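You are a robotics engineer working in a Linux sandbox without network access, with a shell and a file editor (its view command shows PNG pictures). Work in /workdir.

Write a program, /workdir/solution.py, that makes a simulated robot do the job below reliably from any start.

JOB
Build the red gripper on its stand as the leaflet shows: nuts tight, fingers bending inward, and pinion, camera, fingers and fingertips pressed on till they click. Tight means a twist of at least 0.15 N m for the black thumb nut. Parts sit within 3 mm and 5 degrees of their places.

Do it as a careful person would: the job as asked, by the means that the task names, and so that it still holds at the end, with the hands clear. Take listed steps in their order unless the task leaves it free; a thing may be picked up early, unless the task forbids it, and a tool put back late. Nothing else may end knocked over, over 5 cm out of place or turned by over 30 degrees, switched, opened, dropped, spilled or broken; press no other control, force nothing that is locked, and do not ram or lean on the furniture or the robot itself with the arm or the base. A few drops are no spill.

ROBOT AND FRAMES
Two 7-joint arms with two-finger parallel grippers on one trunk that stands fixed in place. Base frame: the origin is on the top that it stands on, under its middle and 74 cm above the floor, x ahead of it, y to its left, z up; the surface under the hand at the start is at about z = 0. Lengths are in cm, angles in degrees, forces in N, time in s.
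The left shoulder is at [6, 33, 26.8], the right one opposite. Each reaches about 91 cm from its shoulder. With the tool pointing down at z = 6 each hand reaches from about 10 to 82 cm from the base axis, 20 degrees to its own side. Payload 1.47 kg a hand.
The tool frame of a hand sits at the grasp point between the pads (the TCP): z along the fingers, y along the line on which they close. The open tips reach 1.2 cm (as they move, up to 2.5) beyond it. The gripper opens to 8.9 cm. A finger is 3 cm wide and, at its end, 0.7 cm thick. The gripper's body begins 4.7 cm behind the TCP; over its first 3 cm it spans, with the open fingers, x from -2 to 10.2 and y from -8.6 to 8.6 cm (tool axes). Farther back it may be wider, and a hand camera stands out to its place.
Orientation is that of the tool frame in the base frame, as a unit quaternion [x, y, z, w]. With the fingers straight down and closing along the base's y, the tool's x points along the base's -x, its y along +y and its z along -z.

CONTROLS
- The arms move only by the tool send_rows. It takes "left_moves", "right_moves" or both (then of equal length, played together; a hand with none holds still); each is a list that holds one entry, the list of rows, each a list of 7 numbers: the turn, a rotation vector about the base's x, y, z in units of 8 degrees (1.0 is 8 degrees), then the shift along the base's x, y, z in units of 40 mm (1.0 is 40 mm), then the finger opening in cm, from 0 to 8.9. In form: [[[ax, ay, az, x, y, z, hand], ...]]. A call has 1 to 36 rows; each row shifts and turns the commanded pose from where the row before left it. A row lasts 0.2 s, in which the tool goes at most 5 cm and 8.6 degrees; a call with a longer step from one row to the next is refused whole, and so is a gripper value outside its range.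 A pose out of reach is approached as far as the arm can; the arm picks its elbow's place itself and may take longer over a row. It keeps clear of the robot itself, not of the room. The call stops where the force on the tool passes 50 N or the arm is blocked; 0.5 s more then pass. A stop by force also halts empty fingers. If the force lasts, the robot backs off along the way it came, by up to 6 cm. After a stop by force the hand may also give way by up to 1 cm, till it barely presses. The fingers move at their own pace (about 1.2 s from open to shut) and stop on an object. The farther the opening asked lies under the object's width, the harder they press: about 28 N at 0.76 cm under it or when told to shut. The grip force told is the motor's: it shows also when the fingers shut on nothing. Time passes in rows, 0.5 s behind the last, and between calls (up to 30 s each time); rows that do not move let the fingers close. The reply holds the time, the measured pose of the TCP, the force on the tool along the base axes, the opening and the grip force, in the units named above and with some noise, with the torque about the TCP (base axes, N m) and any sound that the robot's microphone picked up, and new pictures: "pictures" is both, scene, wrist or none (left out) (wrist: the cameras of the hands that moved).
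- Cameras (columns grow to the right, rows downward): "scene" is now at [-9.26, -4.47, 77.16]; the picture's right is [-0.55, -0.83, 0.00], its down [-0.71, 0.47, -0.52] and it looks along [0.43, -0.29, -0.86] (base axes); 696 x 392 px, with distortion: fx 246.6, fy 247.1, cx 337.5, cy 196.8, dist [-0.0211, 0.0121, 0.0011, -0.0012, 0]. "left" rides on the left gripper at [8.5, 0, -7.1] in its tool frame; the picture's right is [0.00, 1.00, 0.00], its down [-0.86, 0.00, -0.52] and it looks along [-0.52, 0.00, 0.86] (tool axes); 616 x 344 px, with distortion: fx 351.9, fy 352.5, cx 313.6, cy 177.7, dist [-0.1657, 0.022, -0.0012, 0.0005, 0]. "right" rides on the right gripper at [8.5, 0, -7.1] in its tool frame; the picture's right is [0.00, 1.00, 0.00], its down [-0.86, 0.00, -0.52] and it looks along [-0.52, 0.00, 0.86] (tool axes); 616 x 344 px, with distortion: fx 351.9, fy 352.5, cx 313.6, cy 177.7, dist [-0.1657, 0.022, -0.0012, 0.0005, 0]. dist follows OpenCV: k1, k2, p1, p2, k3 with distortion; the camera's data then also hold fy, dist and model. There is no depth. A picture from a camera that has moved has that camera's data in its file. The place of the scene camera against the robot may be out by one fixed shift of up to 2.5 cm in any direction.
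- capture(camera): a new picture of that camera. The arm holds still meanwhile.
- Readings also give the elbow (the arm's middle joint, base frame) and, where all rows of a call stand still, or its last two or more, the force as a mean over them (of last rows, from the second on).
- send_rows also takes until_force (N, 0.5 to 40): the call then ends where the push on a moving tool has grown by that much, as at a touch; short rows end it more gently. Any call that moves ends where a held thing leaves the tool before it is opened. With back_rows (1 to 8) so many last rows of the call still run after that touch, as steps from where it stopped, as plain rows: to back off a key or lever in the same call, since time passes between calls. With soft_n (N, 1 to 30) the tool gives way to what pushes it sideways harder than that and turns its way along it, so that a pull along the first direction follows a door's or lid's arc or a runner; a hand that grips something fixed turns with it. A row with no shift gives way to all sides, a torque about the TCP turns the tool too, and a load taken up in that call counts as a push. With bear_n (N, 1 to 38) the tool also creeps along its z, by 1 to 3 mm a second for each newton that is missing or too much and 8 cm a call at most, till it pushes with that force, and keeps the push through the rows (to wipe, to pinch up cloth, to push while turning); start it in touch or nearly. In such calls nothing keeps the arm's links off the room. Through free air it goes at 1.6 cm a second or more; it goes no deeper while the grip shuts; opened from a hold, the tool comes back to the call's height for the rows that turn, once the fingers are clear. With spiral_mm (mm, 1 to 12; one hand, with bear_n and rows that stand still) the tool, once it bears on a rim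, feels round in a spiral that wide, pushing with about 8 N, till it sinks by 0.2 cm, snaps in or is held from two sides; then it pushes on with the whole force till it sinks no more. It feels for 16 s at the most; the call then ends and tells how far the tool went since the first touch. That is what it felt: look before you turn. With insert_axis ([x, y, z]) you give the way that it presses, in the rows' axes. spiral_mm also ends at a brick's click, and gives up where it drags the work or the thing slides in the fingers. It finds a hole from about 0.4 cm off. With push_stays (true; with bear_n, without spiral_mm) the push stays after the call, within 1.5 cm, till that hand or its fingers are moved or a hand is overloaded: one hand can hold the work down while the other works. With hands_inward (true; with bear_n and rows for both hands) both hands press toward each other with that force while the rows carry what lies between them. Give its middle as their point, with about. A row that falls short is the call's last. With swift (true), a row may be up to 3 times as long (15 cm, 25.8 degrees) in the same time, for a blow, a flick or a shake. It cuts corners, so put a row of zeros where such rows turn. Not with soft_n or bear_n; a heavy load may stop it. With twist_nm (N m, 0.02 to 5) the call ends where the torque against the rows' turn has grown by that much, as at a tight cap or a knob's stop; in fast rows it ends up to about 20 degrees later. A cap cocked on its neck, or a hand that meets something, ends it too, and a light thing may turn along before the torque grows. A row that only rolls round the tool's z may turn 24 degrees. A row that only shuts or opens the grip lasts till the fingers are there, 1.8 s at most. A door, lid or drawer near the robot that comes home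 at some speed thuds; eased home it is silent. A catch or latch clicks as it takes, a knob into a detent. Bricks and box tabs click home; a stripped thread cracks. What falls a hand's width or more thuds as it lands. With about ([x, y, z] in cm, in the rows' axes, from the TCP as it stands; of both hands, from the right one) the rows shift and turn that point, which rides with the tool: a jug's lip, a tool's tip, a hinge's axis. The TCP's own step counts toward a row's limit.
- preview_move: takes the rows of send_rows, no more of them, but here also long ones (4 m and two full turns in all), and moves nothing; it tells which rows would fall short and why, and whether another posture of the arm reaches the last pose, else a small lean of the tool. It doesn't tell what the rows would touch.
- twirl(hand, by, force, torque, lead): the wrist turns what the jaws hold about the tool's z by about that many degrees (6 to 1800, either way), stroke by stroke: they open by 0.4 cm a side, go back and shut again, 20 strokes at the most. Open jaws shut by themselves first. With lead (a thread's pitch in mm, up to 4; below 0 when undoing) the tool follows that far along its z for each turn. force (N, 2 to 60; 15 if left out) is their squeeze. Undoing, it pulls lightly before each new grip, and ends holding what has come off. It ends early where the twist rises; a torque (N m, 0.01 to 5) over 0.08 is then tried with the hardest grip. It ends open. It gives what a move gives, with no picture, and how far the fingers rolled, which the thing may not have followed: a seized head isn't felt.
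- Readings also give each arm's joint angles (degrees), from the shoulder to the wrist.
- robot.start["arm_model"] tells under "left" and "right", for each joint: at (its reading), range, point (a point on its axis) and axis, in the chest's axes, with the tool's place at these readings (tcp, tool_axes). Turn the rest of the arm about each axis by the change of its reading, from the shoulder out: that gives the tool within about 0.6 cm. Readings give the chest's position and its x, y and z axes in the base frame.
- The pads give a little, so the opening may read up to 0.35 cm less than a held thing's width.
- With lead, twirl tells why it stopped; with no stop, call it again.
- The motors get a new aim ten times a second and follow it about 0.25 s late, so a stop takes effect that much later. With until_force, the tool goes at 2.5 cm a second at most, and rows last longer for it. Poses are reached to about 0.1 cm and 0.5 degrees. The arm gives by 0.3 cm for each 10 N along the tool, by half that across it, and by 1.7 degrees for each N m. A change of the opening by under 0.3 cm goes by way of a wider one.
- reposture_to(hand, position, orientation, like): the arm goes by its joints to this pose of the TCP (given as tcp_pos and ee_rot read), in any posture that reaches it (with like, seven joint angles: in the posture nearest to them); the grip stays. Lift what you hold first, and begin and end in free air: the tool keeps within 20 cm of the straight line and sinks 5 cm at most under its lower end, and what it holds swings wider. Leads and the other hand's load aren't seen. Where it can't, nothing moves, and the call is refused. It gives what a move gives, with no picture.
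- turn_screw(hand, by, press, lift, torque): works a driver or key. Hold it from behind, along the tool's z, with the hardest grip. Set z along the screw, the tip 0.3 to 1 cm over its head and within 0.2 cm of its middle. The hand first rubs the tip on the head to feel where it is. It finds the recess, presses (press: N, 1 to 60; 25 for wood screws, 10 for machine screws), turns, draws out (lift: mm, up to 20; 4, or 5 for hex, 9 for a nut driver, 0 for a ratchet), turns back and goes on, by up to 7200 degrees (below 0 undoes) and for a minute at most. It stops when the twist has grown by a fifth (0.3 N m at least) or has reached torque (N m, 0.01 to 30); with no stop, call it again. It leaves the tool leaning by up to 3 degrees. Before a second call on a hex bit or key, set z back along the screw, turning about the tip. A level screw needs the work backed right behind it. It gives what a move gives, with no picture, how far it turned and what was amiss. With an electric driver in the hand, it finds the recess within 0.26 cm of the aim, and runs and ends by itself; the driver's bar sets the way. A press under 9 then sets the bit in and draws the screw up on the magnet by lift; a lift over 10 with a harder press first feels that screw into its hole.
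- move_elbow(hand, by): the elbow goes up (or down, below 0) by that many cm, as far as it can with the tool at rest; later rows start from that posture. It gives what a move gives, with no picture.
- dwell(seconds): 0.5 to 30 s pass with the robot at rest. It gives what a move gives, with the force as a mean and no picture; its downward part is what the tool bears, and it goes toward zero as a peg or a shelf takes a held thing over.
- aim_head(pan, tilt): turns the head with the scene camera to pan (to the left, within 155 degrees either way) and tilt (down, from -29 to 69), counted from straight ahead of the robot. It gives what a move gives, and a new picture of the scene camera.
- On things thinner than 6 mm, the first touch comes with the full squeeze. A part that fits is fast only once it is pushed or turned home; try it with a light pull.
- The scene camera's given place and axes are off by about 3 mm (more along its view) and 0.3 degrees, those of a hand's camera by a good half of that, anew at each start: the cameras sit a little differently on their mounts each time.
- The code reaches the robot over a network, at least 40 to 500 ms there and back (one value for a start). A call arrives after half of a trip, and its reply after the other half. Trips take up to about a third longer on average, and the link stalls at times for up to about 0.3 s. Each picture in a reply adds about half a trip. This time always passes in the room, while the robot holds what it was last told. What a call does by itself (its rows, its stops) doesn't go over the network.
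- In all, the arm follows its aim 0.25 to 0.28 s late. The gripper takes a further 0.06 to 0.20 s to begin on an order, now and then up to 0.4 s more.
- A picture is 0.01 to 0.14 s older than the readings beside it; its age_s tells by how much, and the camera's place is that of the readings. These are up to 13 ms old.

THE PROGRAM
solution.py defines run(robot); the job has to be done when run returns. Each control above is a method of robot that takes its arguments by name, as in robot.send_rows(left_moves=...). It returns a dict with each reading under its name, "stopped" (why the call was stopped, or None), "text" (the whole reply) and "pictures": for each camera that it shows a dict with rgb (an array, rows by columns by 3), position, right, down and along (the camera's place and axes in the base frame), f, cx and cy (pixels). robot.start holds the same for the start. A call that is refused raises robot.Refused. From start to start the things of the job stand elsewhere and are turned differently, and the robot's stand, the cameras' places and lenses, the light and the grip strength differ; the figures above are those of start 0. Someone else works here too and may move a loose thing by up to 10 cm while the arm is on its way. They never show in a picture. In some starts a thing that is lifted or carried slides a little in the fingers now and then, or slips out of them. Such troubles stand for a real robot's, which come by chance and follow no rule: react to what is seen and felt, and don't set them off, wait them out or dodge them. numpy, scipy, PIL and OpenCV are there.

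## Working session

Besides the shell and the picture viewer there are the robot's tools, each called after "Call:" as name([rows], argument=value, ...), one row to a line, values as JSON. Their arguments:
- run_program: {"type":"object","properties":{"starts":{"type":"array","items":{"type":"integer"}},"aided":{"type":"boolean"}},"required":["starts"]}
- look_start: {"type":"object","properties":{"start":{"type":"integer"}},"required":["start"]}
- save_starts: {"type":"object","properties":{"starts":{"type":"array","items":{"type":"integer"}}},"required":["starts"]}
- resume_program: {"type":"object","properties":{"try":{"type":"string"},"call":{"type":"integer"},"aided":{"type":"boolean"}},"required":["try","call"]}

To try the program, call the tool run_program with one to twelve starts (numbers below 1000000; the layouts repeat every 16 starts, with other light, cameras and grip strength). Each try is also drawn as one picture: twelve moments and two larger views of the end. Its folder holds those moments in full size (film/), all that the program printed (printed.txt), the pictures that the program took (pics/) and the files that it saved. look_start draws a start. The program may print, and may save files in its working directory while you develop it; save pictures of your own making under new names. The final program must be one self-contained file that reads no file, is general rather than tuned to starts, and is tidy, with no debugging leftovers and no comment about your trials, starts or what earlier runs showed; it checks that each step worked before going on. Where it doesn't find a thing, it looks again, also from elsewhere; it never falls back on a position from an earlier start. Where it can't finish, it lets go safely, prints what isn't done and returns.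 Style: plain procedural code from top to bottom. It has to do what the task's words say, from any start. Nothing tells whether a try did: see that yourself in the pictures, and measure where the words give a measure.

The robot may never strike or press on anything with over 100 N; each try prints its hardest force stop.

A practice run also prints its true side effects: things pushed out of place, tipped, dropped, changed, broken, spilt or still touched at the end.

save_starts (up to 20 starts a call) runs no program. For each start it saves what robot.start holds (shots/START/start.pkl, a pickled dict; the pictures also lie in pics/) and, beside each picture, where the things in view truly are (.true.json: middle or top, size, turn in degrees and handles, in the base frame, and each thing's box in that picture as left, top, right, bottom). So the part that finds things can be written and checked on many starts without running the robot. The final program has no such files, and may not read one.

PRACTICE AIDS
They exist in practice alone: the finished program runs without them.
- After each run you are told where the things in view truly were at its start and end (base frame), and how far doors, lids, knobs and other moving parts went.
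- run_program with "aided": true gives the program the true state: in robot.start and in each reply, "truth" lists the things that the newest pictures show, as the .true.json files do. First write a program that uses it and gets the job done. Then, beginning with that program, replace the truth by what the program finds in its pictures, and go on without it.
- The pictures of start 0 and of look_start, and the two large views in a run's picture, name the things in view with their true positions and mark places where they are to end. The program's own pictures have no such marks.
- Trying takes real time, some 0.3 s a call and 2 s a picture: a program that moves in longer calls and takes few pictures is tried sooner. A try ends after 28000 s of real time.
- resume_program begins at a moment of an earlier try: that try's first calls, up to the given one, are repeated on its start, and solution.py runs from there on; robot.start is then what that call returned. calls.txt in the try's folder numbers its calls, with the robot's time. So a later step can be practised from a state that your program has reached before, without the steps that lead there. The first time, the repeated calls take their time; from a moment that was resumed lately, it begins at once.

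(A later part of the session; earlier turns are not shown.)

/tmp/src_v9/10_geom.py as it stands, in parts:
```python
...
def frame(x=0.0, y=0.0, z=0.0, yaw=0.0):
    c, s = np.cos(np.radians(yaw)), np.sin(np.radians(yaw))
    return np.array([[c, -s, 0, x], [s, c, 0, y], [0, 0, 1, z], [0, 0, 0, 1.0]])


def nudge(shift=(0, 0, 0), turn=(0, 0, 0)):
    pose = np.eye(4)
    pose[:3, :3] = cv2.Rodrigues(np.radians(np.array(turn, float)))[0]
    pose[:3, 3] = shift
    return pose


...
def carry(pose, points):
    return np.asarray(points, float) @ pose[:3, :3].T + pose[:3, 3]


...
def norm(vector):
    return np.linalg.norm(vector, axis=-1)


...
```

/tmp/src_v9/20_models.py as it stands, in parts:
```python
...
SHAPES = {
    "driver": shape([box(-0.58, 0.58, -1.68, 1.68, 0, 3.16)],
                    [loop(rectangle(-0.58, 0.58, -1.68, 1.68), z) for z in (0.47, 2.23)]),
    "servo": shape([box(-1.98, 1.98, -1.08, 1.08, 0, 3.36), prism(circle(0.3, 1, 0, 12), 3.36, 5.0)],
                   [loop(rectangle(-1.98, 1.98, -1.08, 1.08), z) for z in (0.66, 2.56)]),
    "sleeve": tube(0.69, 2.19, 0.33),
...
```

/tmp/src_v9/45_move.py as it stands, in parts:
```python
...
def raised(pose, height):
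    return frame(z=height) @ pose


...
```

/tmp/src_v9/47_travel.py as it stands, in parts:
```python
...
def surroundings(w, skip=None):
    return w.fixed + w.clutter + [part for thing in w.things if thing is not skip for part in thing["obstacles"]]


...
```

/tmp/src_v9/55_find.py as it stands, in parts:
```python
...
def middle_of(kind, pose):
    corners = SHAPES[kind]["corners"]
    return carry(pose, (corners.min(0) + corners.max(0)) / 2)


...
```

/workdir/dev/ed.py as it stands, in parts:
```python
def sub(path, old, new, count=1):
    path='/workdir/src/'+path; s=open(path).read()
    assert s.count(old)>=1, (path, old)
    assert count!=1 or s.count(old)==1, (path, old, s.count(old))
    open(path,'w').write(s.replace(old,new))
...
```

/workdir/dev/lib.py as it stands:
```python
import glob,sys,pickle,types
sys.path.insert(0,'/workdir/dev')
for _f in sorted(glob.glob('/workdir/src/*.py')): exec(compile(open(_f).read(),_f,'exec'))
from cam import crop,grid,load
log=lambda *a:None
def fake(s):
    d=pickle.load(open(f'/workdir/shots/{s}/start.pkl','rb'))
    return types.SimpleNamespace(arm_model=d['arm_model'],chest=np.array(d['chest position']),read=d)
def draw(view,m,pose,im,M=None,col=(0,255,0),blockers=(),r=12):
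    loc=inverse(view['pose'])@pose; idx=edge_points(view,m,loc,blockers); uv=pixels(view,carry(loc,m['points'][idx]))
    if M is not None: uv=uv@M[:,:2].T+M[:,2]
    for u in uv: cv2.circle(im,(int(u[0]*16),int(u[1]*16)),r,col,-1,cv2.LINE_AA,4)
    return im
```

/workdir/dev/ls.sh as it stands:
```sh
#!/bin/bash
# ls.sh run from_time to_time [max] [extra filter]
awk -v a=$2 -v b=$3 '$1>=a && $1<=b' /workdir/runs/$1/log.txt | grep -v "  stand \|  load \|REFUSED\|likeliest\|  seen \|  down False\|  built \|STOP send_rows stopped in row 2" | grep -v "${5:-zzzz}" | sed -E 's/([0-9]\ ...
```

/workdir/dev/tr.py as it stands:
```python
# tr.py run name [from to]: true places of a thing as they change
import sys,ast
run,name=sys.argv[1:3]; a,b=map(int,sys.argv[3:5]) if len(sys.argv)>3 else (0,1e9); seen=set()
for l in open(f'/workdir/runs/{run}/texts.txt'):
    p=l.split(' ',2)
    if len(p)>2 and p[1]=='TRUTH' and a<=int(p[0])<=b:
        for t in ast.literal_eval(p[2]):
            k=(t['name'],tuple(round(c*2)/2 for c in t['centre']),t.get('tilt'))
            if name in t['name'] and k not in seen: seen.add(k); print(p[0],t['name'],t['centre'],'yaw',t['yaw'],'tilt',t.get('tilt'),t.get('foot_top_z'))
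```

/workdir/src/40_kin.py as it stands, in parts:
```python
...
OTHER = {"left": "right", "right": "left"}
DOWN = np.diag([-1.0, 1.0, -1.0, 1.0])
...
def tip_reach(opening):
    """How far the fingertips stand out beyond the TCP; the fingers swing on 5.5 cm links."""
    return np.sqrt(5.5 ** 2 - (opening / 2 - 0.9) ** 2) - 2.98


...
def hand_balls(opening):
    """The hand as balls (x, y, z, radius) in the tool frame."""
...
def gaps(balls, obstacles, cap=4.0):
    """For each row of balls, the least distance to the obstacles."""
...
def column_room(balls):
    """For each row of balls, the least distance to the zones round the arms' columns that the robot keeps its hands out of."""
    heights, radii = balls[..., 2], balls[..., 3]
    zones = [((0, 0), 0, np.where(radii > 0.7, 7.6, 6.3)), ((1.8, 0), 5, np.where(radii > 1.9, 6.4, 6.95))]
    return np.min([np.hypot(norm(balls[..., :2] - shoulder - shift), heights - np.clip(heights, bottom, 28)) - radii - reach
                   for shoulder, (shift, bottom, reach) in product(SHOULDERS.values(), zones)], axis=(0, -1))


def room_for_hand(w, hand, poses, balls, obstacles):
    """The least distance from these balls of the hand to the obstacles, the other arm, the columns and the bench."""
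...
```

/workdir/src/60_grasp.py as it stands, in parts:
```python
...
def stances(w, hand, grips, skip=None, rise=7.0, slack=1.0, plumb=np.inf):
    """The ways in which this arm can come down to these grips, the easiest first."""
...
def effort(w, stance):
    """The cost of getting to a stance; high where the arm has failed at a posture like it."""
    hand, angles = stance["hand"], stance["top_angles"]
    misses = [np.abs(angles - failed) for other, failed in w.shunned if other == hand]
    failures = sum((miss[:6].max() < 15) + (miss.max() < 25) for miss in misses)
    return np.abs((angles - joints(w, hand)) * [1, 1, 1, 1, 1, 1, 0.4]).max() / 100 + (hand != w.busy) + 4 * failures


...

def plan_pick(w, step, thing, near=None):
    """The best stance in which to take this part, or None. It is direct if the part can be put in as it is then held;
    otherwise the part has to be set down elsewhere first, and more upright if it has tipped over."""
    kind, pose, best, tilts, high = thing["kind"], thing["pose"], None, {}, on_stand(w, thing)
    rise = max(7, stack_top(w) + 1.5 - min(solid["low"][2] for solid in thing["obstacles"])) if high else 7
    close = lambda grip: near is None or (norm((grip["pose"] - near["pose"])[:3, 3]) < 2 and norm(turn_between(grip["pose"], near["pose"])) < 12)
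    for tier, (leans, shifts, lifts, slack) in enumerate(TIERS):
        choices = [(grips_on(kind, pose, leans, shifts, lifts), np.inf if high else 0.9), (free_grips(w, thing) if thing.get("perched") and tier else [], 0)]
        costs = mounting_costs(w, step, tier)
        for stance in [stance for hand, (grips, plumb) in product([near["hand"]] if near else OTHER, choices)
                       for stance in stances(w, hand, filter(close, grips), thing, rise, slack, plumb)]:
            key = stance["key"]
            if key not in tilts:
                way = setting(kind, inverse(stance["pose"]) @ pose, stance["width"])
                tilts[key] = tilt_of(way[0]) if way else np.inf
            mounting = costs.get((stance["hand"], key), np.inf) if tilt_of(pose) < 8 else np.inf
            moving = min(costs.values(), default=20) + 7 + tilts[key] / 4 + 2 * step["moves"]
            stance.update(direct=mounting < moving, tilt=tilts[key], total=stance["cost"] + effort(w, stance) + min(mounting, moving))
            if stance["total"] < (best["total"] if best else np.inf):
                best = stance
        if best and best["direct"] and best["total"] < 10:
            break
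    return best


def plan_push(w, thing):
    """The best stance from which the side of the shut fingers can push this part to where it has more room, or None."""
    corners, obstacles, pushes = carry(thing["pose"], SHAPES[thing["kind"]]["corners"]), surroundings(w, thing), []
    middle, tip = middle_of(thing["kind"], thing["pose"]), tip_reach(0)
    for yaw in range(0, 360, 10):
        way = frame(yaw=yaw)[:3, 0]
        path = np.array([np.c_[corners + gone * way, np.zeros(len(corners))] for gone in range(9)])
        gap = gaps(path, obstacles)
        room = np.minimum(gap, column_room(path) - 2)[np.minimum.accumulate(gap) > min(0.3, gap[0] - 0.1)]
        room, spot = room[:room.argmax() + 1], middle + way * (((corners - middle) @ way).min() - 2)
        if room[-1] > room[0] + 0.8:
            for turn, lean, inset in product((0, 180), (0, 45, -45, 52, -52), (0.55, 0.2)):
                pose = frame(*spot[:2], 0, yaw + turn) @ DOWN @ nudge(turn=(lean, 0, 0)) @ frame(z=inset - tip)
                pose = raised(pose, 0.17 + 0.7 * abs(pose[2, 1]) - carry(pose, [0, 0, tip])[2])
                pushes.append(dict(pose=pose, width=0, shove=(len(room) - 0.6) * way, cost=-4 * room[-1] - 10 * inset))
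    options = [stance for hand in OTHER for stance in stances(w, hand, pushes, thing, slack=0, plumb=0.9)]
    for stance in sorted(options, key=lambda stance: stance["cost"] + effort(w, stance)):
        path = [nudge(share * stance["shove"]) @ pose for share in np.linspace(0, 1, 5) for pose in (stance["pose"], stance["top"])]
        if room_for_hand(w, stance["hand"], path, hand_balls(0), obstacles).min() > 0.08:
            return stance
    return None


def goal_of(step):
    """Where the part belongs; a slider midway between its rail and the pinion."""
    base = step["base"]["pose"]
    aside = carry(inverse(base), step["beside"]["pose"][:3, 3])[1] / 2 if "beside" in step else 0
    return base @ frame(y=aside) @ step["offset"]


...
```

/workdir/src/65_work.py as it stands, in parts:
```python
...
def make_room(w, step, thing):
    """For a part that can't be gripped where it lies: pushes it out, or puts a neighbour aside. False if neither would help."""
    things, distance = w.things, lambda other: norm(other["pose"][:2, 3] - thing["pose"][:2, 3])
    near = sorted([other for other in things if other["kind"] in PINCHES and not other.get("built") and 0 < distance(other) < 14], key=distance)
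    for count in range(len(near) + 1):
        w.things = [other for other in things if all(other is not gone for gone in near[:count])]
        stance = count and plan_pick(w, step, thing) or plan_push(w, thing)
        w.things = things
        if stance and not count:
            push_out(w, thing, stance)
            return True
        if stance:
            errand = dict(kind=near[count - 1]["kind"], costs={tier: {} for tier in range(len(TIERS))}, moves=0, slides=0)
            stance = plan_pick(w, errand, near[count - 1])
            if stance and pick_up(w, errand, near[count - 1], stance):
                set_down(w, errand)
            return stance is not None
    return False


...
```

```bash
cd /workdir; cat > /tmp/e1.py <<'EOF'
exec(open('/workdir/dev/ed.py').read())
s=open('/workdir/src/60_grasp.py').read()
a=s.index('def plan_push'); b=s.index('def goal_of')
s=s[:a]+'''def pushes_on(w, thing):
    """Tool poses from which the side of the shut fingers can push this part to where it has more room, each with the shoves that do."""
    corners, obstacles, pushes = carry(thing["pose"], SHAPES[thing["kind"]]["corners"]), surroundings(w, thing), []
    middle, tip = middle_of(thing["kind"], thing["pose"]), tip_reach(0)
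    for yaw in range(0, 360, 10):
        way = frame(yaw=yaw)[:3, 0]
        path = np.array([np.c_[corners + gone * way, np.zeros(len(corners))] for gone in range(9)])
        gap, spot = gaps(path, obstacles), middle + way * (((corners - middle) @ way).min() - 2)
        room = np.minimum(gap, column_room(path) - 2)[np.minimum.accumulate(gap) > min(0.3, gap[0] - 0.1)]
        shoves = [(length + 0.4) * way for length in sorted({room.argmax(), *range(room.argmax(), len(room), 2), len(room) - 1})]
        for turn, lean, inset in product((0, 180), (0, 45, -45, 52, -52), (0.55, 0.2)) if room.max() > room[0] + 0.8 else ():
            pose = frame(*spot[:2], 0, yaw + turn) @ DOWN @ nudge(turn=(lean, 0, 0)) @ frame(z=inset - tip)
            pose = raised(pose, 0.17 + 0.7 * abs(pose[2, 1]) - carry(pose, [0, 0, tip])[2])
            pushes.append(dict(pose=pose, width=0, way=way, shoves=shoves, cost=-4 * room.max() - 10 * inset))
    return pushes


def plan_push(w, step, thing):
    """The stance and shove after which this part is easiest to take, or None."""
    pushes, plans = pushes_on(w, thing), []
    options = [stance for hand in OTHER for stance in stances(w, hand, pushes, thing, slack=0, plumb=0.9)]
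    for stance in sorted(options, key=lambda stance: stance["cost"] + effort(w, stance)):
        for shove in stance["shoves"] if len(plans) < 10 and all(stance["way"] @ plan["way"] < 0.9 for plan in plans) else ():
            path = [nudge(share * shove) @ pose for share in np.linspace(0, 1, 5) for pose in (stance["pose"], stance["top"])]
            if room_for_hand(w, stance["hand"], path, hand_balls(0), surroundings(w, thing)).min() > 0.08:
                again = plan_pick(w, step, dict(kind=thing["kind"], pose=nudge(0.93 * shove) @ thing["pose"]), skip=thing)
                total = (again["total"] if again else 99) + 0.5 * norm(shove) + stance["cost"] / 4 + effort(w, stance)
                plans.append(dict(stance, shove=shove, total=total))
    return min(plans, key=lambda plan: plan["total"], default=None)


'''+s[b:]
open('/workdir/src/60_grasp.py','w').write(s)
sub('60_grasp.py','def plan_pick(w, step, thing, near=None):','def plan_pick(w, step, thing, near=None, skip=None):')
sub('60_grasp.py','filter(close, grips), thing, rise, slack, plumb)','filter(close, grips), skip or thing, rise, slack, plumb)')
sub(W,'or plan_push(w, thing)','or plan_push(w, step, thing)')
EOF
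python3 /tmp/e1.py; V=1 python3 dev/t72.py runs/029_start107/cp7_215.pkl:7:7 | cut -c1-170 | head -40
```

```text
== step 7 pinion
fetch finger left [10.8 20.8] 0.00 1.15 (0 180 -30 0 0) [ 83 -16   0 172 -12  54 -10] False 39.97 0.71
  seen (([10.8 20.8] 0.82 0.74 0.00))
  down False [0. 0. 0.]
  grip 2.16 0 0
set down finger [38.  18.3  0. ] 0.00 [ 38  14   0 137 -30  53 -29] -2.93 26.01
  down False [ 0.   0.  -0.4]
push pinion left [10.4 25.9] [6.4 0.  0. ] [ 0.   0.8 -0.6] [ 87   7   0 161  -3  64 -91] 0.17
  down False [0. 0. 0.]
  pushed [6.4 0.  0. ] None
fetch pinion left [16.4 25.9] 0.00 1.33 (0 0 45 0 0) [ 80  -8   0 171 -30  59 169] False 30.06 0.43
  seen (([16.4 25.9] 0.70 0.76 0.22))
  down False [0. 0. 0.]
  grip 2.00 0 0
set down pinion [34. 36.  0.] 0.00 [ 22   6   0 154 -53  55 158] -3.24 -15.18
  down False [ 0.   0.  -0.4]
fetch pinion left [34. 36.] 0.00 1.30 (0 0 0 0 0) [ -6  -8   0 167   0  21  99] True 7.54 4.00
  seen (([34. 36.] None None None))
  down False [0. 0. 0.]
  grip 2.00 0 0
bring [24.4 16.9 15. ] [ 41 -34   0 171   0  43  41] 3.33 0.45
029_start107 35 calls 35s 
   7 pinion 35 calls: set down:finger push:pinion6.4 set down:pinion
```

```bash
cd /workdir; (python3 dev/t72.py 023_start32 023_start33 023_start34 023_start35 023_start36 023_start37 029_start102 029_start103 > /tmp/o1.txt 2>&1 &  python3 dev/t72.py 029_start104 022_start25 029_start106 029_start107 029_start108 023_start29 022_start30 023_start47 > /tmp/o2.txt 2>&1; wait); cat /tmp/o1.txt /tmp/o2.txt | cut -c1-200
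```

```text
Still running in the background as job /tmp/bash_jobs.1000/92c5d1615ea4 (pid 2924).
```

```bash
cd /workdir; grep -n "STEP 10" runs/029_start102/log.txt; t=$(grep "STEP 10" runs/029_start102/log.txt | cut -d' ' -f1); dev/ls.sh 029_start102 $t 9999 70
```

```text
204:713 #359 === STEP 10 cover cpu 108.198
713 #359 fastened True True
713 #359 === STEP 10 cover cpu 108.19
713 #359 fetch cover right [ 31.67 -44.9 ] 0.00 1.30 (0 0 0 0 0) [-25 -7 0 167 0 20 -84] True 6.50 2.54
737 #372 grip 5.00 25.70 (0.00 0.40 0.10)
739 #374 bring [ 29.18 -27.95 14.60] [ 12 -38 0 172 0 46 -78] 2.97 0.62
742 #376 STOP reposture_to stopped (right hand): the held thing left the tool; the commanded pose is now the measured one
742 #376 LOST cover [ 29.21 -27.86 14.59]
752 #383 astray? cover [ 30.25 -28.19 9.75] [-0.02 -0.00 -1. ] 1.37 0.55 3 30
777 #391 inspected cover [ 30.24 -28.20 9.70] [-0.02 -0.00 -1. ] 0.86 4
777 #391 fetch cover right [ 30.25 -28.2 ] 178.72 1.30 (0 180 -30 0 0) [-12 -31 0 168 36 56 54] False 57.13 1.31
790 #394 perched [0.03 0.01] 0.86
798 #396 grip 5.01 25.70 (0.30 0.20 0.40)
804 #398 set down cover [30.35 -8.61 7. ] 90.00 [ 12 13 0 144 60 70 -156] -3.45 38.80
832 #402 down True [ 0.05 0.04 -0.11]
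854 #414 inspected cover [30.02 -7.94 6.97] [-0.50 0.86 -0. ] 0.79 4
854 #414 fetch cover right [30.38 -8.56] 90.00 1.30 (0 61) [ 63 2 0 138 -29 61 -38] False 40.03 4.00
866 #417 perched [-0.02 -0.02] 0.79
874 #419 grip 5.00 25.60 (-0.90 0.10 -0.10)
876 #421 set down cover [18. 0. 0.] 0.00 [ 35 25 0 136 57 69 -162] -2.76 -14.05
880 #423 SLID False [-0.01 -0. 0.15 -0. 3.55 0. ] 0.78
880 #423 set down cover [18. 0. 0.] 0.00 [ 37 22 0 138 57 66 -160] -3.04 -13.86
894 #426 down True [-0.05 -0.01 0.51]
897 #428 fetch cover right [18. 0.] 0.00 1.30 (0 0 0 0 0) [ 70 4 0 154 0 23 100] True 9.17 4.00
922 #441 inspected cover [17.87 0.01 0.63] [ 0. 0. -1.] 0.91 4
922 #441 fetch cover right [17.87 0.01] 180.00 1.17 (0 0 -30 0 0) [ 57 7 0 149 53 39 41] False 61.27 3.18
930 #444 perched [ 0.04 -0.01] 0.87
937 #446 grip 5.01 25.00 (-1.00 0.50 0.20)
940 #448 set down cover [ 38.35 -10.61 7. ] 90.00 [ 5 22 0 129 55 75 -153] -3.04 42.92
964 #452 down True [ 0.04 -0.17 -0.07]
987 #464 inspected cover [ 38.06 -10.12 6.98] [-0.49 0.86 -0. ] 0.80 4
987 #464 fetch cover right [ 38.42 -10.74] 90.00 1.30 (0 61) [ 51 6 0 134 -33 57 -46] False 42.55 4.00
1001 #467 perched [0.01 0.00] 0.78
1009 #469 grip 5.02 25.80 (-0.50 0.10 -0.60)
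1012 #471 set down cover [18. 0. 0.] 0.00 [ 35 25 0 136 57 69 -162] -2.71 -13.96
1016 #473 SLID False [ 0.07 0. 0.34 -0. 8.25 0. ] 0.84
1016 #473 set down cover [18. 0. 0.] 0.00 [ 39 19 0 140 57 61 -158] -3.25 -14.07
1028 #476 down True [ 0.01 -0.07 -0.18]
1031 #478 fetch cover right [18. 0.] 0.00 1.30 (0 0 0 0 0) [ 70 4 0 154 0 23 100] True 9.16 4.00
1046 #484 grip 4.99 25.70 (-0.20 -1.40 1.60)
1048 #486 bring [ 29.21 -28.26 14.65] [ 11 -38 0 172 0 46 101] 2.90 0.66
1052 #489 FORCED aside cover [ 30.74 -28.95 15.64]
1055 #491 LOST cover [ 30.73 -28.93 15.63]
1069 #499 astray? cover [ 29.99 -28.86 9.75] [-0.02 -0.00 -1. ] 1.36 0.55 3 30
1094 #507 inspected cover [ 29.97 -28.84 9.71] [-0.02 -0.00 -1. ] 0.86 4
1094 #507 fetch cover right [ 29.99 -28.84] 178.71 1.30 (0 180 -30 0 0) [-14 -30 0 167 35 58 51] False 65.09 1.30
1108 #510 perched [0.01 0.02] 0.86
1117 #512 grip 5.01 25.90 (0.60 -0.90 0.70)
1122 #514 set down cover [30.35 -8.61 7. ] 90.00 [ 12 13 0 144 61 70 -156] -3.42 46.85
1149 #518 down True [ 0.02 0.05 -0.12]
1166 #528 TOO LONG
1166 #528 END
```

```bash
cd /workdir; cat src/61_astray.py; cat dev/t61.py; python3 dev/tr.py 029_start102 cover 370 530 | head -20
```

```text
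# ---------------------------------------------------------------- finding a dropped part, however it lies

def compare(view, earlier):
    """Notes in the view what has changed since an earlier picture from the same place."""
    now, (height, width) = view["tone"], view["tone"].shape[:2]
    points = on_level(dict(view, pose=view["told"]), np.dstack(np.meshgrid(np.arange(width), np.arange(height))), HOUSING_TOP)
    spots = project(dict(earlier, pose=earlier["told"]), points).reshape(height, width, 2)
    spots += cv2.phaseCorrelate(now.sum(2), sample(earlier["tone"], spots).sum(2), cv2.createHanningWindow((width, height), cv2.CV_32F))[0]
    then = sample(earlier["tone"], spots)
    then *= np.median(now / then, axis=(0, 1))
    excess = norm(np.maximum(0, np.maximum(now - cv2.dilate(then, np.ones((3, 3))), cv2.erode(then, np.ones((3, 3))) - now)))
    view["changed"] = morph(morph(cv2.GaussianBlur(excess, (0, 0), 1) > 0.45, cv2.MORPH_OPEN, 3), cv2.MORPH_CLOSE, 5)
    view["news"] = (now - then) * cv2.GaussianBlur(np.float32(grown(view["changed"], 5)), (0, 0), 1.5)[..., None]
    return view


def known_scene(w, view):
    """For each pixel: how far off the nearest known surface is, the number of its thing (-1: none), and if it counts."""
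    (height, width), eye = view["tone"].shape[:2], view["pose"][:3, 3]
    ground = on_level(view, np.dstack(np.meshgrid(np.arange(0.5, width, 2), np.arange(0.5, height, 2))), 0)
    reach, owner = norm(ground - eye), np.full(len(ground), -1)
    rays = (ground - eye) / reach[:, None]
    for number, thing in enumerate(w.things):
        for solid in thing["obstacles"]:
            near = np.flatnonzero(norm(np.cross(rays, (solid["low"] + solid["high"]) / 2 - eye)) < norm(solid["high"] - solid["low"]) / 2)
            slopes = rays[near] @ solid["planes"][:, :3].T + 1e-9
            cuts = -(solid["planes"] @ [*eye, 1]) / slopes
            first = np.where(slopes < 0, cuts, 0).max(1)
            hit = first < np.minimum(np.where(slopes > 0, cuts, 999).min(1), reach[near])
            reach[near[hit]], owner[near[hit]] = first[hit], number
    spread = lambda layer: layer.reshape(-1, (width + 1) // 2).repeat(2, 0).repeat(2, 1)[:height, :width]
    stripe = np.abs(carry(inverse(w.bench), ground)[:, 1] - w.stripe) < 1.2
    return spread(reach), spread(owner), spread(stripe), spread(open_bench(w, view, ground))


def weigh(w, view, kind):
    """Notes in the view which pixels may show the dropped part, and for each a vote for or against it."""
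    light, blue, green = np.moveaxis(shades(view["rgb"], 0.8) - w.bench_shade[view["hand"]], -1, 0)
    tints, (reach, owner, stripe, counts) = tints_of(light, blue, green), known_scene(w, view)
    tinted = lambda kind: np.any([tints[name] for name in TINTS[kind]], axis=0)
    bare = (np.abs(blue) < 0.11) & (np.abs(green) < 0.1) & (np.abs(light + 0.1) < 0.4) & (owner < 0)
    if "changed" in view:
        foreign, against = view["changed"] & ~bare, bare | ~view["changed"] & ~tinted(kind)
    else:
        known = bare | (np.abs(blue) < 0.07) & (np.abs(green) < 0.1) & (np.abs(light + 0.5) < 0.5) | stripe & tints["yellow"]
        for number, thing in enumerate(w.things):
            known |= grown(owner == number, 3) & (thing.get("built") or tinted(thing["kind"]))
        foreign, against = morph(tinted(kind) & ~known, cv2.MORPH_OPEN, 3), bare
    slope = norm(np.dstack(np.gradient(view.get("news", view["tone"]), axis=(0, 1))))
    votes = foreign * (0.5 + 0.5 * tinted(kind)) - against + 1.5 * grown(foreign, 2) * slope ** 2 / (slope ** 2 + 0.15)
    votes = np.pad(cv2.GaussianBlur(np.float32(votes * counts), (0, 0), 1.2)[1:-1, 1:-1], 1)
    return dict(view, foreign=foreign & counts, votes=np.dstack([votes, np.float32(reach)]))


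def votes_for(views, points):
    total = -9.0 * (points[..., 2] < -0.15)
    for view in views:
        vote, reach = np.moveaxis(sample(view["votes"], project(view, points)), -1, 0)
        total += vote * (norm(points - view["pose"][:3, 3]) < reach + 0.3)
    return total


def rough_poses(w, kind, views, places):
    """Poses near these places at which the part gets the most votes from the views, the best first."""
    dice = np.random.default_rng(0)
    spots = dice.choice(places, (400, 500)) * [1, 1, 0] + dice.uniform([-16, -16, 0], [16, 16, stack_top(w) + 3], (400, 500, 3))
    order = np.argsort(-votes_for(views, spots).ravel() * dice.uniform(0.7, 1, 200000))
    seeds, middle = spots.reshape(-1, 3)[order[:100 + len(SHAPES[kind]["points"]) // 2]], middle_of(kind, np.eye(4))
    points = dice.choice(SHAPES[kind]["points"], 80) - middle
    merit = lambda turns, shifts: votes_for(views, points @ turns.transpose(0, 2, 1) + shifts[:, None]).mean(1)
    turns = Rotation.from_quat(dice.normal(size=(12000, 4))).as_matrix()
    shifts = dice.choice(seeds, 12000) - 0.7 * np.einsum("nij,nj->ni", turns, dice.choice(points, 12000))
    merits = merit(turns, shifts)
    for size in np.geomspace(1, 0.1, 150):
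        best = np.argsort(-merits)[:int(300 + 1200 * size ** 3)]
        turns, shifts, merits = turns[best], shifts[best], merits[best]
        new_turns = Rotation.from_rotvec(dice.normal(size=shifts.shape) * 0.2 * size).as_matrix() @ turns
        new_shifts = shifts + dice.normal(size=shifts.shape) * size * (0.2 + 0.06 * norm(points).max())
        new_merits = merit(new_turns, new_shifts)
        better = new_merits > merits
        turns[better], shifts[better], merits[better] = new_turns[better], new_shifts[better], new_merits[better]
    kept = []
    for k in np.argsort(-merits):
        pose = nudge(shifts[k] - turns[k] @ middle)
        pose[:3, :3] = turns[k]
        if merits[k] > max(0.4, 0.6 * merits.max()) and len(kept) < 30 and not any(alike(kind, pose, other) for other in kept):
            kept.append(pose)
    return kept


def alike(kind, first, second):
    """Whether these two poses of the part look about the same."""
    offsets = inverse(first) @ second @ np.array(symmetries(kind))
    turned = np.trace(offsets[:, :3, :3], axis1=1, axis2=2).max() < 1 + 2 * np.cos(np.radians(20))
    return not turned and norm(middle_of(kind, first) - middle_of(kind, second)) < 0.8


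def fit_freely(w, views, kind, pose, skip=None, tilt=15, reach=8):
    """Fits a part's place, yaw and tilt to the views; each of them may be a little out."""
    middle, backs = nudge(middle_of(kind, pose)), [inverse(view["pose"]) for view in views]
    placed = lambda n: middle @ nudge(n[:3], n[3:6]) @ inverse(middle) @ pose
    blockers = [(SHAPES[thing["kind"]]["planes"], thing["pose"]) for thing in w.things
                if thing is not skip and norm(thing["pose"][:2, 3] - pose[:2, 3]) < 18]
    numbers, support = fit([(dict(view, tone=view.get("news", view["tone"])), SHAPES[kind], blockers) for view in views],
                           lambda n, k: nudge((*n[6 + 2 * k:8 + 2 * k], 0)) @ backs[k] @ placed(n), np.zeros(6 + 2 * len(views)),
                           [0.5, 0.5, 0.5, tilt, tilt, 15] + [0.03] * 2 * len(views), (reach, 0.75 * reach, 0.5 * reach, 3, 2, 1.5))
    return placed(numbers), support


def buried(w, kind, pose, skip=None):
    """The share of the part that would be inside other things or the bench."""
    points = carry(pose, SHAPES[kind]["points"])
    inside = depth_in([solid["planes"] for thing in w.things if thing is not skip for solid in thing["obstacles"]], points) < -0.15
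    inside &= depth_in(POCKETS, carry(inverse(w.stand["pose"]), points)) > 0.15
    return (inside | (points[:, 2] < -0.2)).mean()


def credit(w, views, kind, pose):
    """How well a pose of the part goes with the votes, the foreign pixels around it and the room that is there."""
    points, shown, around = carry(pose, SHAPES[kind]["points"]), 0, 1
    for view in views:
        outlines = [project(view, carry(pose, solid.reshape(-1, 3))) for solid in SHAPES[kind]["solids"]]
        cover = paint(np.zeros(view["foreign"].shape, np.uint8), 0, 1, outlines)
        shown, around = shown + (view["foreign"] & grown(cover, 1)).sum(), around + (view["foreign"] & grown(cover, 14)).sum()
    failures = sum(thing["kind"] == kind and apart(thing, dict(kind=kind, pose=pose)) < 2 for thing in w.refuted)
    return 0.1 * votes_for(views, points).mean() / len(views) + 0.4 * shown / around - 2 * buried(w, kind, pose) - 0.15 * failures


def steadied(w, view):
    """The view, shifted so that it shows the stand in its known place."""
    return dict(view, pose=inverse(stand_drift(w, view)) @ view["pose"])


def find_astray(w, kind, views, places):
    """Adds the dropped part to the loose things if the views bear out a pose for it; returns the likeliest place, if any."""
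    views = [weigh(w, steadied(w, view), kind) for view in views]
    fits = [fit_freely(w, views, kind, pose) for pose in rough_poses(w, kind, views, places)]
    if not fits:
        return None
    score, pose = max(((support + credit(w, views, kind, pose), pose) for pose, support in fits), key=lambda pair: pair[0])
    pose = min(pose @ np.array(symmetries(kind)), key=tilt_of)
    witnesses = sum(clear_sight(w, view, carry(pose, SHAPES[kind]["corners"])).mean() > 0.5 for view in views)
    log("  astray?", kind, middle_of(kind, pose), pose[:3, 2], score, credit(w, views, kind, pose), witnesses, len(fits))
    if (score > 0.7 and witnesses > 1) if "changed" in views[0] else (score > 0.9 and witnesses > 2):
        part = dict(kind=kind, pose=pose, score=1.3, scores={}, merit=9, sharpness=12, perched=True)
        w.things = [thing for thing in w.things if thing.get("built") or not lies_in(thing, part)]
        add_thing(w, part)
    return middle_of(kind, pose)


def check_stand(w, kind):
    """Takes the pictures of the stand over again, and looks for a dropped part in what has changed."""
    views = []
    for earlier in w.before:
        use_arm(w, earlier["hand"])
        view = look_from(w, earlier["stance"])
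        if view:
            views.append(compare(view, earlier))
    if len(views) > 1:
        find_astray(w, kind, views, [w.stand["pose"][:3, 3]])
    return views


def look_alikes(kind, pose):
    """The pose, and those others in which the part would fill about the same box."""
    middle, size, poses = nudge(middle_of(kind, np.eye(4))), np.ptp(SHAPES[kind]["corners"], axis=0), [pose]
    for turn in Rotation.create_group("O"):
        other = pose @ middle @ nudge(turn=turn.as_rotvec(degrees=True)) @ inverse(middle)
        if np.abs(np.abs(turn.apply(size)) - size).max() < 0.3 and not any(alike(kind, other, known) for known in poses):
            poses.append(other)
    return poses


def settled(kind, pose):
    """The nearest pose in which the part would lie still on something level; on the bench, if that is near."""
    up = max((RESTS[kind] @ np.array(symmetries(kind))[:, None]).reshape(-1, 4, 4)[:, 2, :3], key=lambda up: up @ pose[2, :3])
    middle, turn = nudge(middle_of(kind, pose)), Rotation.align_vectors([[0, 0, 1]], [pose[:3, :3] @ up])[0]
    pose = middle @ nudge(turn=turn.as_rotvec(degrees=True)) @ inverse(middle) @ pose
    bottom = carry(pose, SHAPES[kind]["corners"])[:, 2].min()
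    return raised(pose, -bottom * (bottom < 0.6))


def end_marks(w, views, kind, pose):
    """Above 0 where the views show the marks of the part's ends as this pose has them, below 0 where they don't."""
    walls, found = [solid["planes"] for thing in built_things(w) for solid in thing["obstacles"]], 0
    for view, (normal, first, second, weights) in product(views, END_MARKS.get(kind, ())):
        points, eye = carry(pose, np.vstack([first, second])), view["pose"][:3, 3]
        if (eye - points[0]) @ pose[:3, :3] @ normal > 0.3 * norm(eye - points[0]) and not hidden(walls, points, eye, 0.2).any():
            shade = sample(view["shades"], project(view, points)) @ weights
            found += np.clip(np.quantile(shade[:len(first)], 0.25) - np.median(shade[len(first):]) - 0.4, -0.4, 0.6)
    return found


def likeliest_pose(w, views, thing, home):
    """How a dropped part lies, of all the ways that look alike and, if it is near there, its own place; and how sure that is."""
    kind, fits = thing["kind"], []
    views = [dict(steadied(w, view), shades=shades(view["rgb"], 0.6)) for view in views]
    start = max((fit_freely(w, views, kind, thing["pose"], thing, 1e-3, reach) for reach in (8, 14, 22)), key=lambda pair: pair[1])[0]
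    turn = yaw_of(start) - yaw_of(home)
    homes = [home @ frame(z=height, yaw=turn - wrap(turn, period_of(kind))) for height in (0, 0.6, 1.2)]
    for pose in look_alikes(kind, start) + homes * int(apart(thing, dict(kind=kind, pose=home)) < 1.5):
        free = fit_freely(w, views, kind, pose, thing)
        level = fit_freely(w, views, kind, settled(kind, free[0]), thing, 1e-3)
        fits += [free, (level[0], level[1] + 0.04 + 0.02 * (tilt_of(level[0]) < 1))]
    scores = [support + 0.08 * end_marks(w, views, kind, pose) - 2 * buried(w, kind, pose, thing) for pose, support in fits]
    log("  likeliest", kind, [(round(tilt_of(pose)), round(support, 2), round(score, 2)) for (pose, support), score in zip(fits, scores)])
    return min(fits[np.argmax(scores)][0] @ np.array(symmetries(kind)), key=tilt_of), max(scores)
exec(open('/workdir/dev/t60.py').read())
ims=[]; K=['driver','servo','sleeve','pinion','nut','camera','fingertip','finger','slider']
for run in ('028_start2','028_start10'):
    V=views(run)
    for l in [l for l in open(f'/workdir/runs/{run}/log.txt') if 'SEEN' in l]:
        n=int(l.split()[1][1:]); P=np.array(l[l.index('[')+1:l.index(']')].split(),float); name=l.split('SEEN ')[1].split('[')[0]; c=int(l.split()[-1])
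        if c<2: continue
        ns=[k for k in sorted(V) if k<=n][-c:]; d=V[ns[0]]; vs=[vw(V[k]) for k in ns]
        w=fake(0); w.things=[]; w.fixed=[]; w.refuted=[]; own=None
        for k,p,b in d['things']:
            if b or norm(middle_of(k,p)-P)>0.5: add_thing(w,dict(kind=k,pose=p,built=b))
            else: own=(k,p)
        w.stand=[t for t in w.things if t['kind']=='stand'][0]; out=[]
        if own and own[0]!='brass nut':
            p,s=likeliest_pose(w,vs,dict(kind=own[0],pose=own[1]),frame(99)); out.append(f'OWN {s:.2f} t{tilt_of(p):.0f} |')
        for kind in K[:int(sys.argv[1])]:
            if own and (kind==own[0] or own[0] in('deck','cover')): continue
            seeds=[frame(*P[:2],0,y)@frame(*-middle_of(kind,r)[:2])@r for r in RESTS[kind][:3] for y in range(0,180,45)]
            p0=max((fit_freely(w,vs[:2],kind,s,None,1e-3) for s in seeds),key=lambda q:q[1])[0]
            p,s=likeliest_pose(w,vs,dict(kind=kind,pose=p0),frame(99))
            if s>.38: out.append(f'{kind} {s:.2f} t{tilt_of(p):.0f}')
        print(len(ims),name,*out,flush=True)
        im=zoom(vs[0],P,3,130,.6)[0]; cv2.putText(im,str(len(ims)),(2,12),0,.45,(0,0,255),1); ims.append(im)
cv2.imwrite('/workdir/v/a.png',grid(ims,10))
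370 slotted cover [31.7, -44.8, 0.7] yaw -121.0 tilt 0 [0.0, 1.4]
379 slotted cover [30.4, -28.1, 10.4] yaw -90.0 tilt 1 [9.6, 11.2]
401 slotted cover [33.1, -13.0, 11.0] yaw -48.0 tilt 90 [4.0, 18.0]
408 slotted cover [30.4, -8.4, 7.0] yaw -60.0 tilt 90 [0.0, 14.0]
423 slotted cover [22.6, -2.5, 4.3] yaw -30.0 tilt 176 [3.2, 5.5]
425 slotted cover [22.4, -2.5, 4.5] yaw -30.0 tilt 180 [3.8, 5.2]
432 slotted cover [18.0, 0.0, 0.7] yaw -30.0 tilt 180 [0.0, 1.4]
451 slotted cover [40.7, -14.6, 11.0] yaw -169.0 tilt 90 [4.0, 18.1]
458 slotted cover [38.1, -10.1, 7.0] yaw -61.0 tilt 90 [0.0, 14.0]
473 slotted cover [22.7, -2.6, 5.2] yaw -30.0 tilt 8 [3.6, 6.9]
475 slotted cover [22.2, -2.3, 5.7] yaw -30.0 tilt 1 [4.9, 6.5]
482 slotted cover [18.0, 0.0, 0.7] yaw -30.0 tilt 0 [0.0, 1.4]
495 slotted cover [30.1, -28.8, 10.4] yaw -88.0 tilt 1 [9.6, 11.2]
```

```bash
cd /workdir; cat src/20_models.py src/30_edges.py; cat dev/rv.py
```

```text
# ---------------------------------------------------------------- the kit, measured in cm

NUT_TORQUE = 0.22
STUDS = [(-6.2, 3.1), (6.2, 3.1), (-6.2, -3.1), (6.2, -3.1)]
HOUSING_TOP, DECK_BOTTOM, DECK_FLOOR, COVER_BOTTOM, COVER_TOP, STUD_TOP = 3.77, 5.97, 6.57, 7.57, 8.37, 9.55


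def eared_plate(z0, z1):
    ear = np.array([[4.6, -2.5], [5.7, -3.9], [6.6, -3.9], [7, -3.5], [7, 3.5], [6.6, 3.9], [5.7, 3.9], [4.6, 2.5]])
    return [box(-4.65, 4.65, -2.5, 2.5, z0, z1), prism(ear, z0, z1), prism(-ear, z0, z1)]


def ring(radius, z):
    return loop(circle(radius, corners=12), z)


def tube(radius, height, bore):
    return shape([prism(circle(radius), 0, height)], [loop(circle(bore, corners=12), z) for z in (0, height)])


STAND = shape(
    [box(-8.45, 8.45, -5.47, 5.47, 0, 0.72), prism(circle(3.13), 0.72, 1.37)] + eared_plate(2.0, HOUSING_TOP)
    + [prism(circle(0.24, x, y, 12), HOUSING_TOP, STUD_TOP) for x, y in STUDS]
    + [prism(circle(0.39, x, y, 12), 0.72, 1.04) for x in (-7.7, 7.7) for y in (-4.7, 4.7)],
    [loop(rectangle(-3.07, 1.07, -1.17, 1.17), HOUSING_TOP), loop(rectangle(2.93, 4.27, -1.77, 1.77), HOUSING_TOP)],
    0.25)
POCKETS = [faces(box(-3.07, 1.07, -1.17, 1.17, HOUSING_TOP - 1.4, HOUSING_TOP)), faces(box(2.93, 4.27, -1.77, 1.77, HOUSING_TOP - 1.4, HOUSING_TOP))]
LEAFLET = shape([prism(rectangle(-21.3, 21.3, 0, 19), 0, 27, rectangle(-21.3, 21.3, 14.5, 14.8))], spacing=1.0)
SHAPES = {
    "driver": shape([box(-0.58, 0.58, -1.68, 1.68, 0, 3.16)],
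                    [loop(rectangle(-0.58, 0.58, -1.68, 1.68), z) for z in (0.47, 2.23)]),
    "servo": shape([box(-1.98, 1.98, -1.08, 1.08, 0, 3.36), prism(circle(0.3, 1, 0, 12), 3.36, 5.0)],
                   [loop(rectangle(-1.98, 1.98, -1.08, 1.08), z) for z in (0.66, 2.56)]),
    "sleeve": tube(0.69, 2.19, 0.33),
    "deck": shape(eared_plate(0, 0.6) + [prism(circle(0.73, x, y, 20), 0.6, 1.58) for x, y in STUDS]
                  + [prism(side * rectangle(-5.2, 5.2, 2.17, 2.5), 0.6, 1.56) for side in (1, -1)],
                  [loop(circle(0.3, x, y, 12), z) for x, y in STUDS for z in (0, 1.58)]
                  + [loop(circle(0.49, corners=16), z) for z in (0, 0.6)], 0.25),
    "pinion": tube(0.96, 0.86, 0.32),
    "slider": shape([box(-1.0, 0.9, -2.1, 0.8, 0, 0.86), box(0.85, 5.5, -2.1, -0.96, 0, 0.86),
                     box(-0.59, 0.59, -0.59, 0.59, 0.86, 3.02)]),
    "cover": shape(eared_plate(0, 0.79) + [prism(circle(0.39, corners=16), 0.79, 1.43)],
                   [loop(circle(0.31, x, y, 12), z) for x, y in STUDS for z in (0, 0.79)]
                   + [loop(side * rectangle(2.35, 4.65, -0.7, 0.7), z) for side in (1, -1) for z in (0, 0.79)], 0.25),
    "nut": shape([prism(circle(0.56), 0, 0.81), prism(circle(1.0), 0.81, 1.96)],
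                 [loop(circle(0.33, corners=12), z) for z in (0, 1.96)]),
    "camera": shape([prism(circle(1.07), 0, 1.32), prism(circle(1.07), 1.32, 1.53, circle(0.93))],
                    [loop(circle(0.57, corners=20), 1.53), loop(circle(0.38, corners=12), 1.53)]),
    "finger": shape([box(-1.08, 1.08, -1.08, 1.08, 0, 1.77),
                     prism(rectangle(-1.08, 0.96, -1.08, 1.08), 1.77, 4.37, rectangle(0.54, 1.67, -0.85, 0.85)),
                     box(0.72, 1.5, -0.68, 0.68, 4.37, 5.7)]),
    "fingertip": shape([box(-0.74, 0.74, -1.03, 1.03, 0, 1.98)]),
    "brass nut": shape([prism(circle(0.55), 0, 0.7), prism(circle(0.97), 0.7, 1.7)], [ring(0.3, 1.7)]),
    "stand": STAND,
}
SHAPES["driver"]["weights"][SHAPES["driver"]["points"][:, 2] > 2.4] *= 0.3
# What shows of a built part where the next one goes onto it, if that is but a little of it.
GUIDES = {"servo": shape([prism(circle(0.31, 1, 0, 20), 4.0, 4.9, circle(0.22, 1, 0, 20))], spacing=0.05)}
COUNTS = {"driver": 1, "servo": 1, "sleeve": 4, "deck": 1, "pinion": 1, "slider": 2, "cover": 1, "nut": 4, "camera": 1,
          "finger": 2, "fingertip": 2}
ROUND = ("sleeve", "pinion", "nut", "camera", "brass nut")
TWO_WAY = ("driver", "deck", "cover", "fingertip")
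REVERSIBLE = ("sleeve", "pinion")
CLICKING = ("pinion", "camera", "finger", "fingertip")
SLIDING = ("slider", "finger", "fingertip")
TINTS = {"driver": ("green", "grey"), "servo": ("purple", "dark"), "sleeve": ("grey",), "deck": ("grey",),
         "pinion": ("yellow",), "slider": ("yellow",), "cover": ("red",), "nut": ("dark",), "camera": ("grey",),
         "finger": ("red",), "fingertip": ("dark",), "brass nut": ("yellow",)}
# Two rings on a part's top, and the bounds of how much brighter the first is than the second.
CONTRASTS = {"nut": [(ring(0.62, 1.96), ring(0.08, 1.96), 0.12, 9), (ring(0.55, 1.96), ring(0.8, 1.96), -0.25, 0.25)],
             "camera": [(ring(0.47, 1.53), ring(0.85, 1.53), 0.55, 9), (ring(0.98, 1.45), ring(0.85, 1.53), -9, 0.08)],
             "sleeve": [(ring(0.5, 2.19), ring(0.08, 2.19), 0.2, 9), (ring(0.5, 2.19), ring(0.95, 2.19), -0.25, 0.9)],
             "fingertip": [(ring(0.5, 1.98), ring(0.08, 1.98), -0.1, 0.1)]}
# What tells a part's ends apart: a face's normal, two sets of points on it, and the weights of their difference in shade.
END_MARKS = {"fingertip": [((0, 0, -1), ring(1, 0)[::3] * [0.6, 0.88, 1], ring(1, 0) * [0.2, 0.45, 1], (2, 0, 0))],
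             "camera": [((0, 0, 1), ring(0.47, 1.53), ring(0.85, 1.53), (2, 0, 0))],
             "driver": [((side, 0, 0), *[np.linspace([0.58 * side, -1.5, z], [0.58 * side, 1.5, z], 9) for z in (1.85, 2.65)], (0, 0, 4))
                        for side in (1, -1)]}
# ---------------------------------------------------------------- pictures and the fitting of shapes to their edges

def pixels(view, local):
    """Where points, given in the camera's own frame, fall in its picture."""
    depth = np.maximum(local[..., 2], 0.5)
    x, y = np.clip(local[..., 0] / depth, -1.7, 1.7), np.clip(local[..., 1] / depth, -1.7, 1.7)
    k1, k2, p1, p2, k3 = view["dist"]
    r2 = x * x + y * y
    gain = 1 + r2 * (k1 + r2 * (k2 + r2 * k3))
    u = x * gain + 2 * p1 * x * y + p2 * (r2 + 2 * x * x)
    v = y * gain + p1 * (r2 + 2 * y * y) + 2 * p2 * x * y
    return np.stack([u, v], -1) * view["focal"] + view["centre"]


def project(view, points):
    return pixels(view, carry(inverse(view["pose"]), points))


def on_level(view, spots, z):
    """The points at height z that these pixels show."""
    lens = np.array([[view["focal"][0], 0, view["centre"][0]], [0, view["focal"][1], view["centre"][1]], [0, 0, 1]])
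    flat = cv2.undistortPointsIter(np.array(spots, float).reshape(-1, 1, 2), lens, view["dist"], None, None,
                                   (cv2.TERM_CRITERIA_COUNT, 12, 0))[:, 0]
    rays = np.c_[flat, np.ones(len(flat))] @ view["pose"][:3, :3].T
    eye = view["pose"][:3, 3]
    return eye + rays * ((z - eye[2]) / np.minimum(rays[:, 2], -0.05))[:, None]


def sample(image, spots):
    spots = np.asarray(spots, np.float32)
    flat = spots.reshape(-1, spots.shape[-2], 2)
    values = cv2.remap(image, flat[..., 0], flat[..., 1], cv2.INTER_LINEAR, borderMode=cv2.BORDER_REPLICATE)
    return values.reshape(spots.shape[:-1] + image.shape[2:])


def in_picture(view, spots, border=3):
    height, width = view["rgb"].shape[:2]
    return (spots >= border).all(-1) & (spots <= [width - 1 - border, height - 1 - border]).all(-1)


def make_view(picture, correction):
    pose = np.eye(4)
    pose[:3, :3] = Rotation.from_matrix(np.array([picture["right"], picture["down"], picture["along"]]).T).as_matrix()
    pose[:3, 3] = picture["position"]
    rgb = np.array(picture["rgb"], np.uint8)
    tone = cv2.GaussianBlur(np.sqrt(rgb.astype(np.float32) + 10), (0, 0), 0.6)
    return dict(rgb=rgb, tone=tone, told=pose, pose=pose @ correction, dist=np.array(picture["dist"], float),
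                focal=np.array([picture["f"], picture.get("fy", picture["f"])]),
                centre=np.array([picture["cx"], picture["cy"]]), blockers=[])


def edge_points(view, model, local, blockers=()):
    """The model's edge samples that the camera can see when the model lies at local in the camera's frame."""
    index = seen_edges(model, inverse(local)[:3, 3])
    points = carry(local, model["points"][index])
    keep = in_picture(view, pixels(view, points)) & (points[:, 2] > 3)
    for planes, pose in list(view["blockers"]) + [(p, inverse(view["pose"]) @ w) for p, w in blockers]:
        back = inverse(pose)
        keep &= ~hidden(planes, carry(back, points), back[:3, 3], 0.06)
    return index[keep]


def match_edges(view, model, local, index, reach):
    """For each edge sample: its pixel, its normal, the offset to the picture's edge and that edge's clearness."""
    spots = pixels(view, carry(local, model["points"][index]))
    along = pixels(view, carry(local, model["points"][index] + 0.02 * model["ways"][index])) - spots
    along /= np.maximum(norm(along), 1e-6)[:, None]
    normal = np.c_[-along[:, 1], along[:, 0]]
    steps = np.arange(-2 * np.ceil(reach) - 2, 2 * np.ceil(reach) + 3) / 2
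    line = spots[:, None] + steps[:, None] * normal[:, None]
    profile = sum(sample(view["tone"], line + side * along[:, None]) for side in (-1, 0, 1)) / 3
    slope = norm(profile[:, 2:] - profile[:, :-2])
    before, middle, after = slope[:, :-2], slope[:, 1:-1], slope[:, 2:]
    offsets = steps[2:-2] + 0.25 * (before - after) / np.minimum(before - 2 * middle + after, -1e-6)
    clear = middle ** 2 / (middle ** 2 + 0.3 ** 2) * ((middle >= before) & (middle > after))
    best = (clear * middle ** 0.3 * np.exp(-0.5 * (steps[2:-2] / (0.6 * reach)) ** 2)).argmax(1)
    rows = np.arange(len(index))
    return spots, normal, np.clip(offsets[rows, best], -reach - 1, reach + 1), clear[rows, best]


def fit(scenes, place, guess, spread, reaches=(5, 3, 2, 1.5, 1.5)):
    """Adjusts the numbers in guess until the edges of the models lie on those in the pictures.

    scenes lists (view, model, blockers); place(numbers, k) gives the model's pose in the k-th camera's frame.
    Returns the numbers and the share of the model's edges that the pictures bear out."""
    numbers, spread = np.array(guess, float), np.array(spread, float)
    support, shown = 0.0, {}
    for stage, reach in enumerate(reaches):
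        blocks, misses, weights, lengths = [], [], [], []
        for k, (view, model, blockers) in enumerate(scenes):
            local = place(numbers, k)
            if stage % 2 == 0:
                shown[k] = edge_points(view, model, local, blockers)
            index = shown[k]
            if len(index) < 4:
                continue
            spots, normal, offset, clear = match_edges(view, model, local, index, reach)
            moved = [pixels(view, carry(place(numbers + 1e-3 * unit, k), model["points"][index]))
                     for unit in np.eye(len(numbers))]
            blocks.append(np.einsum("pnj,nj->np", np.array(moved) - spots, normal) * 1e3)
            misses.append(offset)
            weights.append(clear * model["weights"][index])
            lengths.append(model["weights"][index])
        if not blocks:
            return numbers, 0.0
        slopes, misses, weights = np.vstack(blocks), np.concatenate(misses), np.concatenate(weights)
        step = np.zeros(len(numbers))
        for scale in (reach, 0.5 * reach, 0.35 * reach):
            trust = weights / (1 + ((misses - slopes @ step) / scale) ** 2) ** 2
            step = np.linalg.solve(slopes.T @ (slopes * trust[:, None]) + np.diag(spread ** -2),
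                                   slopes.T @ (misses * trust) + (guess - numbers) / spread ** 2)
        numbers += step
        support = (weights * np.exp(-0.5 * ((misses - slopes @ step) / 0.7) ** 2)).sum() / np.concatenate(lengths).sum()
    return numbers, support


def fit_standing(views, model, pose, blockers=(), spread=(1, 1, 20), reaches=(5, 3, 2, 1.5, 1.5)):
    """Fits the place and yaw of a thing that stands level."""
    backs = [inverse(view["pose"]) for view in views]
    moved = lambda n: frame(*(pose[:2, 3] + n[:2]), 0, n[2]) @ frame(*-pose[:2, 3]) @ pose
    numbers, support = fit([(view, model, blockers) for view in views], lambda n, k: backs[k] @ moved(n),
                           np.zeros(3), spread, reaches)
    return moved(numbers), support


exec(open('/workdir/dev/lib.py').read())
import zlib,time
np.set_printoptions(precision=3,suppress=True,linewidth=200)
def views(run):
    out={}
    for name in glob.glob(f'/workdir/runs/{run}/views*.pkl'):
        f=open(name,'rb')
        while True:
            try: d=pickle.load(f)
            except Exception: break
            out[d['n']]=d
    return out
def vw(d):
    v=dict(d['view']); v['rgb']=cv2.imdecode(v['rgb'],1); v['tone']=cv2.GaussianBlur(np.sqrt(v['rgb'].astype(np.float32)+10),(0,0),0.6); return v
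def state(run,step):
    w,steps,n,_=pickle.loads(zlib.decompress(open(glob.glob(f'/workdir/runs/{run}/cp{step}_*.pkl')[0],'rb').read())); return w,steps
def zoom(v,P,half,size=300,gamma=.75):
    uv=project(v,np.array(P,float)); k=size/2/(half*v['focal'][0]/norm(v['pose'][:3,3]-P)); M=np.array([[-k,0,size/2+k*uv[0]],[0,-k,size/2+k*uv[1]]])
    return np.uint8(255*(cv2.warpAffine(v['rgb'][:,:,::-1],M,(size,size),flags=cv2.INTER_CUBIC)/255.)**gamma),M
def show(run,ns,cols=2,over=True):
    V=views(run); ims=[]
    for n in ns:
        d=V[n]; v=vw(d); im=v['rgb'][:,:,::-1].copy()
        if over:
            for k,p,b in d['things']:
                if not b: draw(v,SHAPES[k],p,im,r=6)
        im=im[::-1,::-1].copy(); cv2.putText(im,f'{run} #{n}',(3,14),0,.5,(0,0,255),1); ims.append(im)
    return ims
if __name__=='__main__' and sys.argv[0].endswith('rv.py'):
    ims=[]
    for a in sys.argv[1:]:
        r,ns=a.split(':'); ims+=show(r,map(int,ns.split(',')))
    cv2.imwrite('/workdir/v/a.png',grid(ims,2))
```

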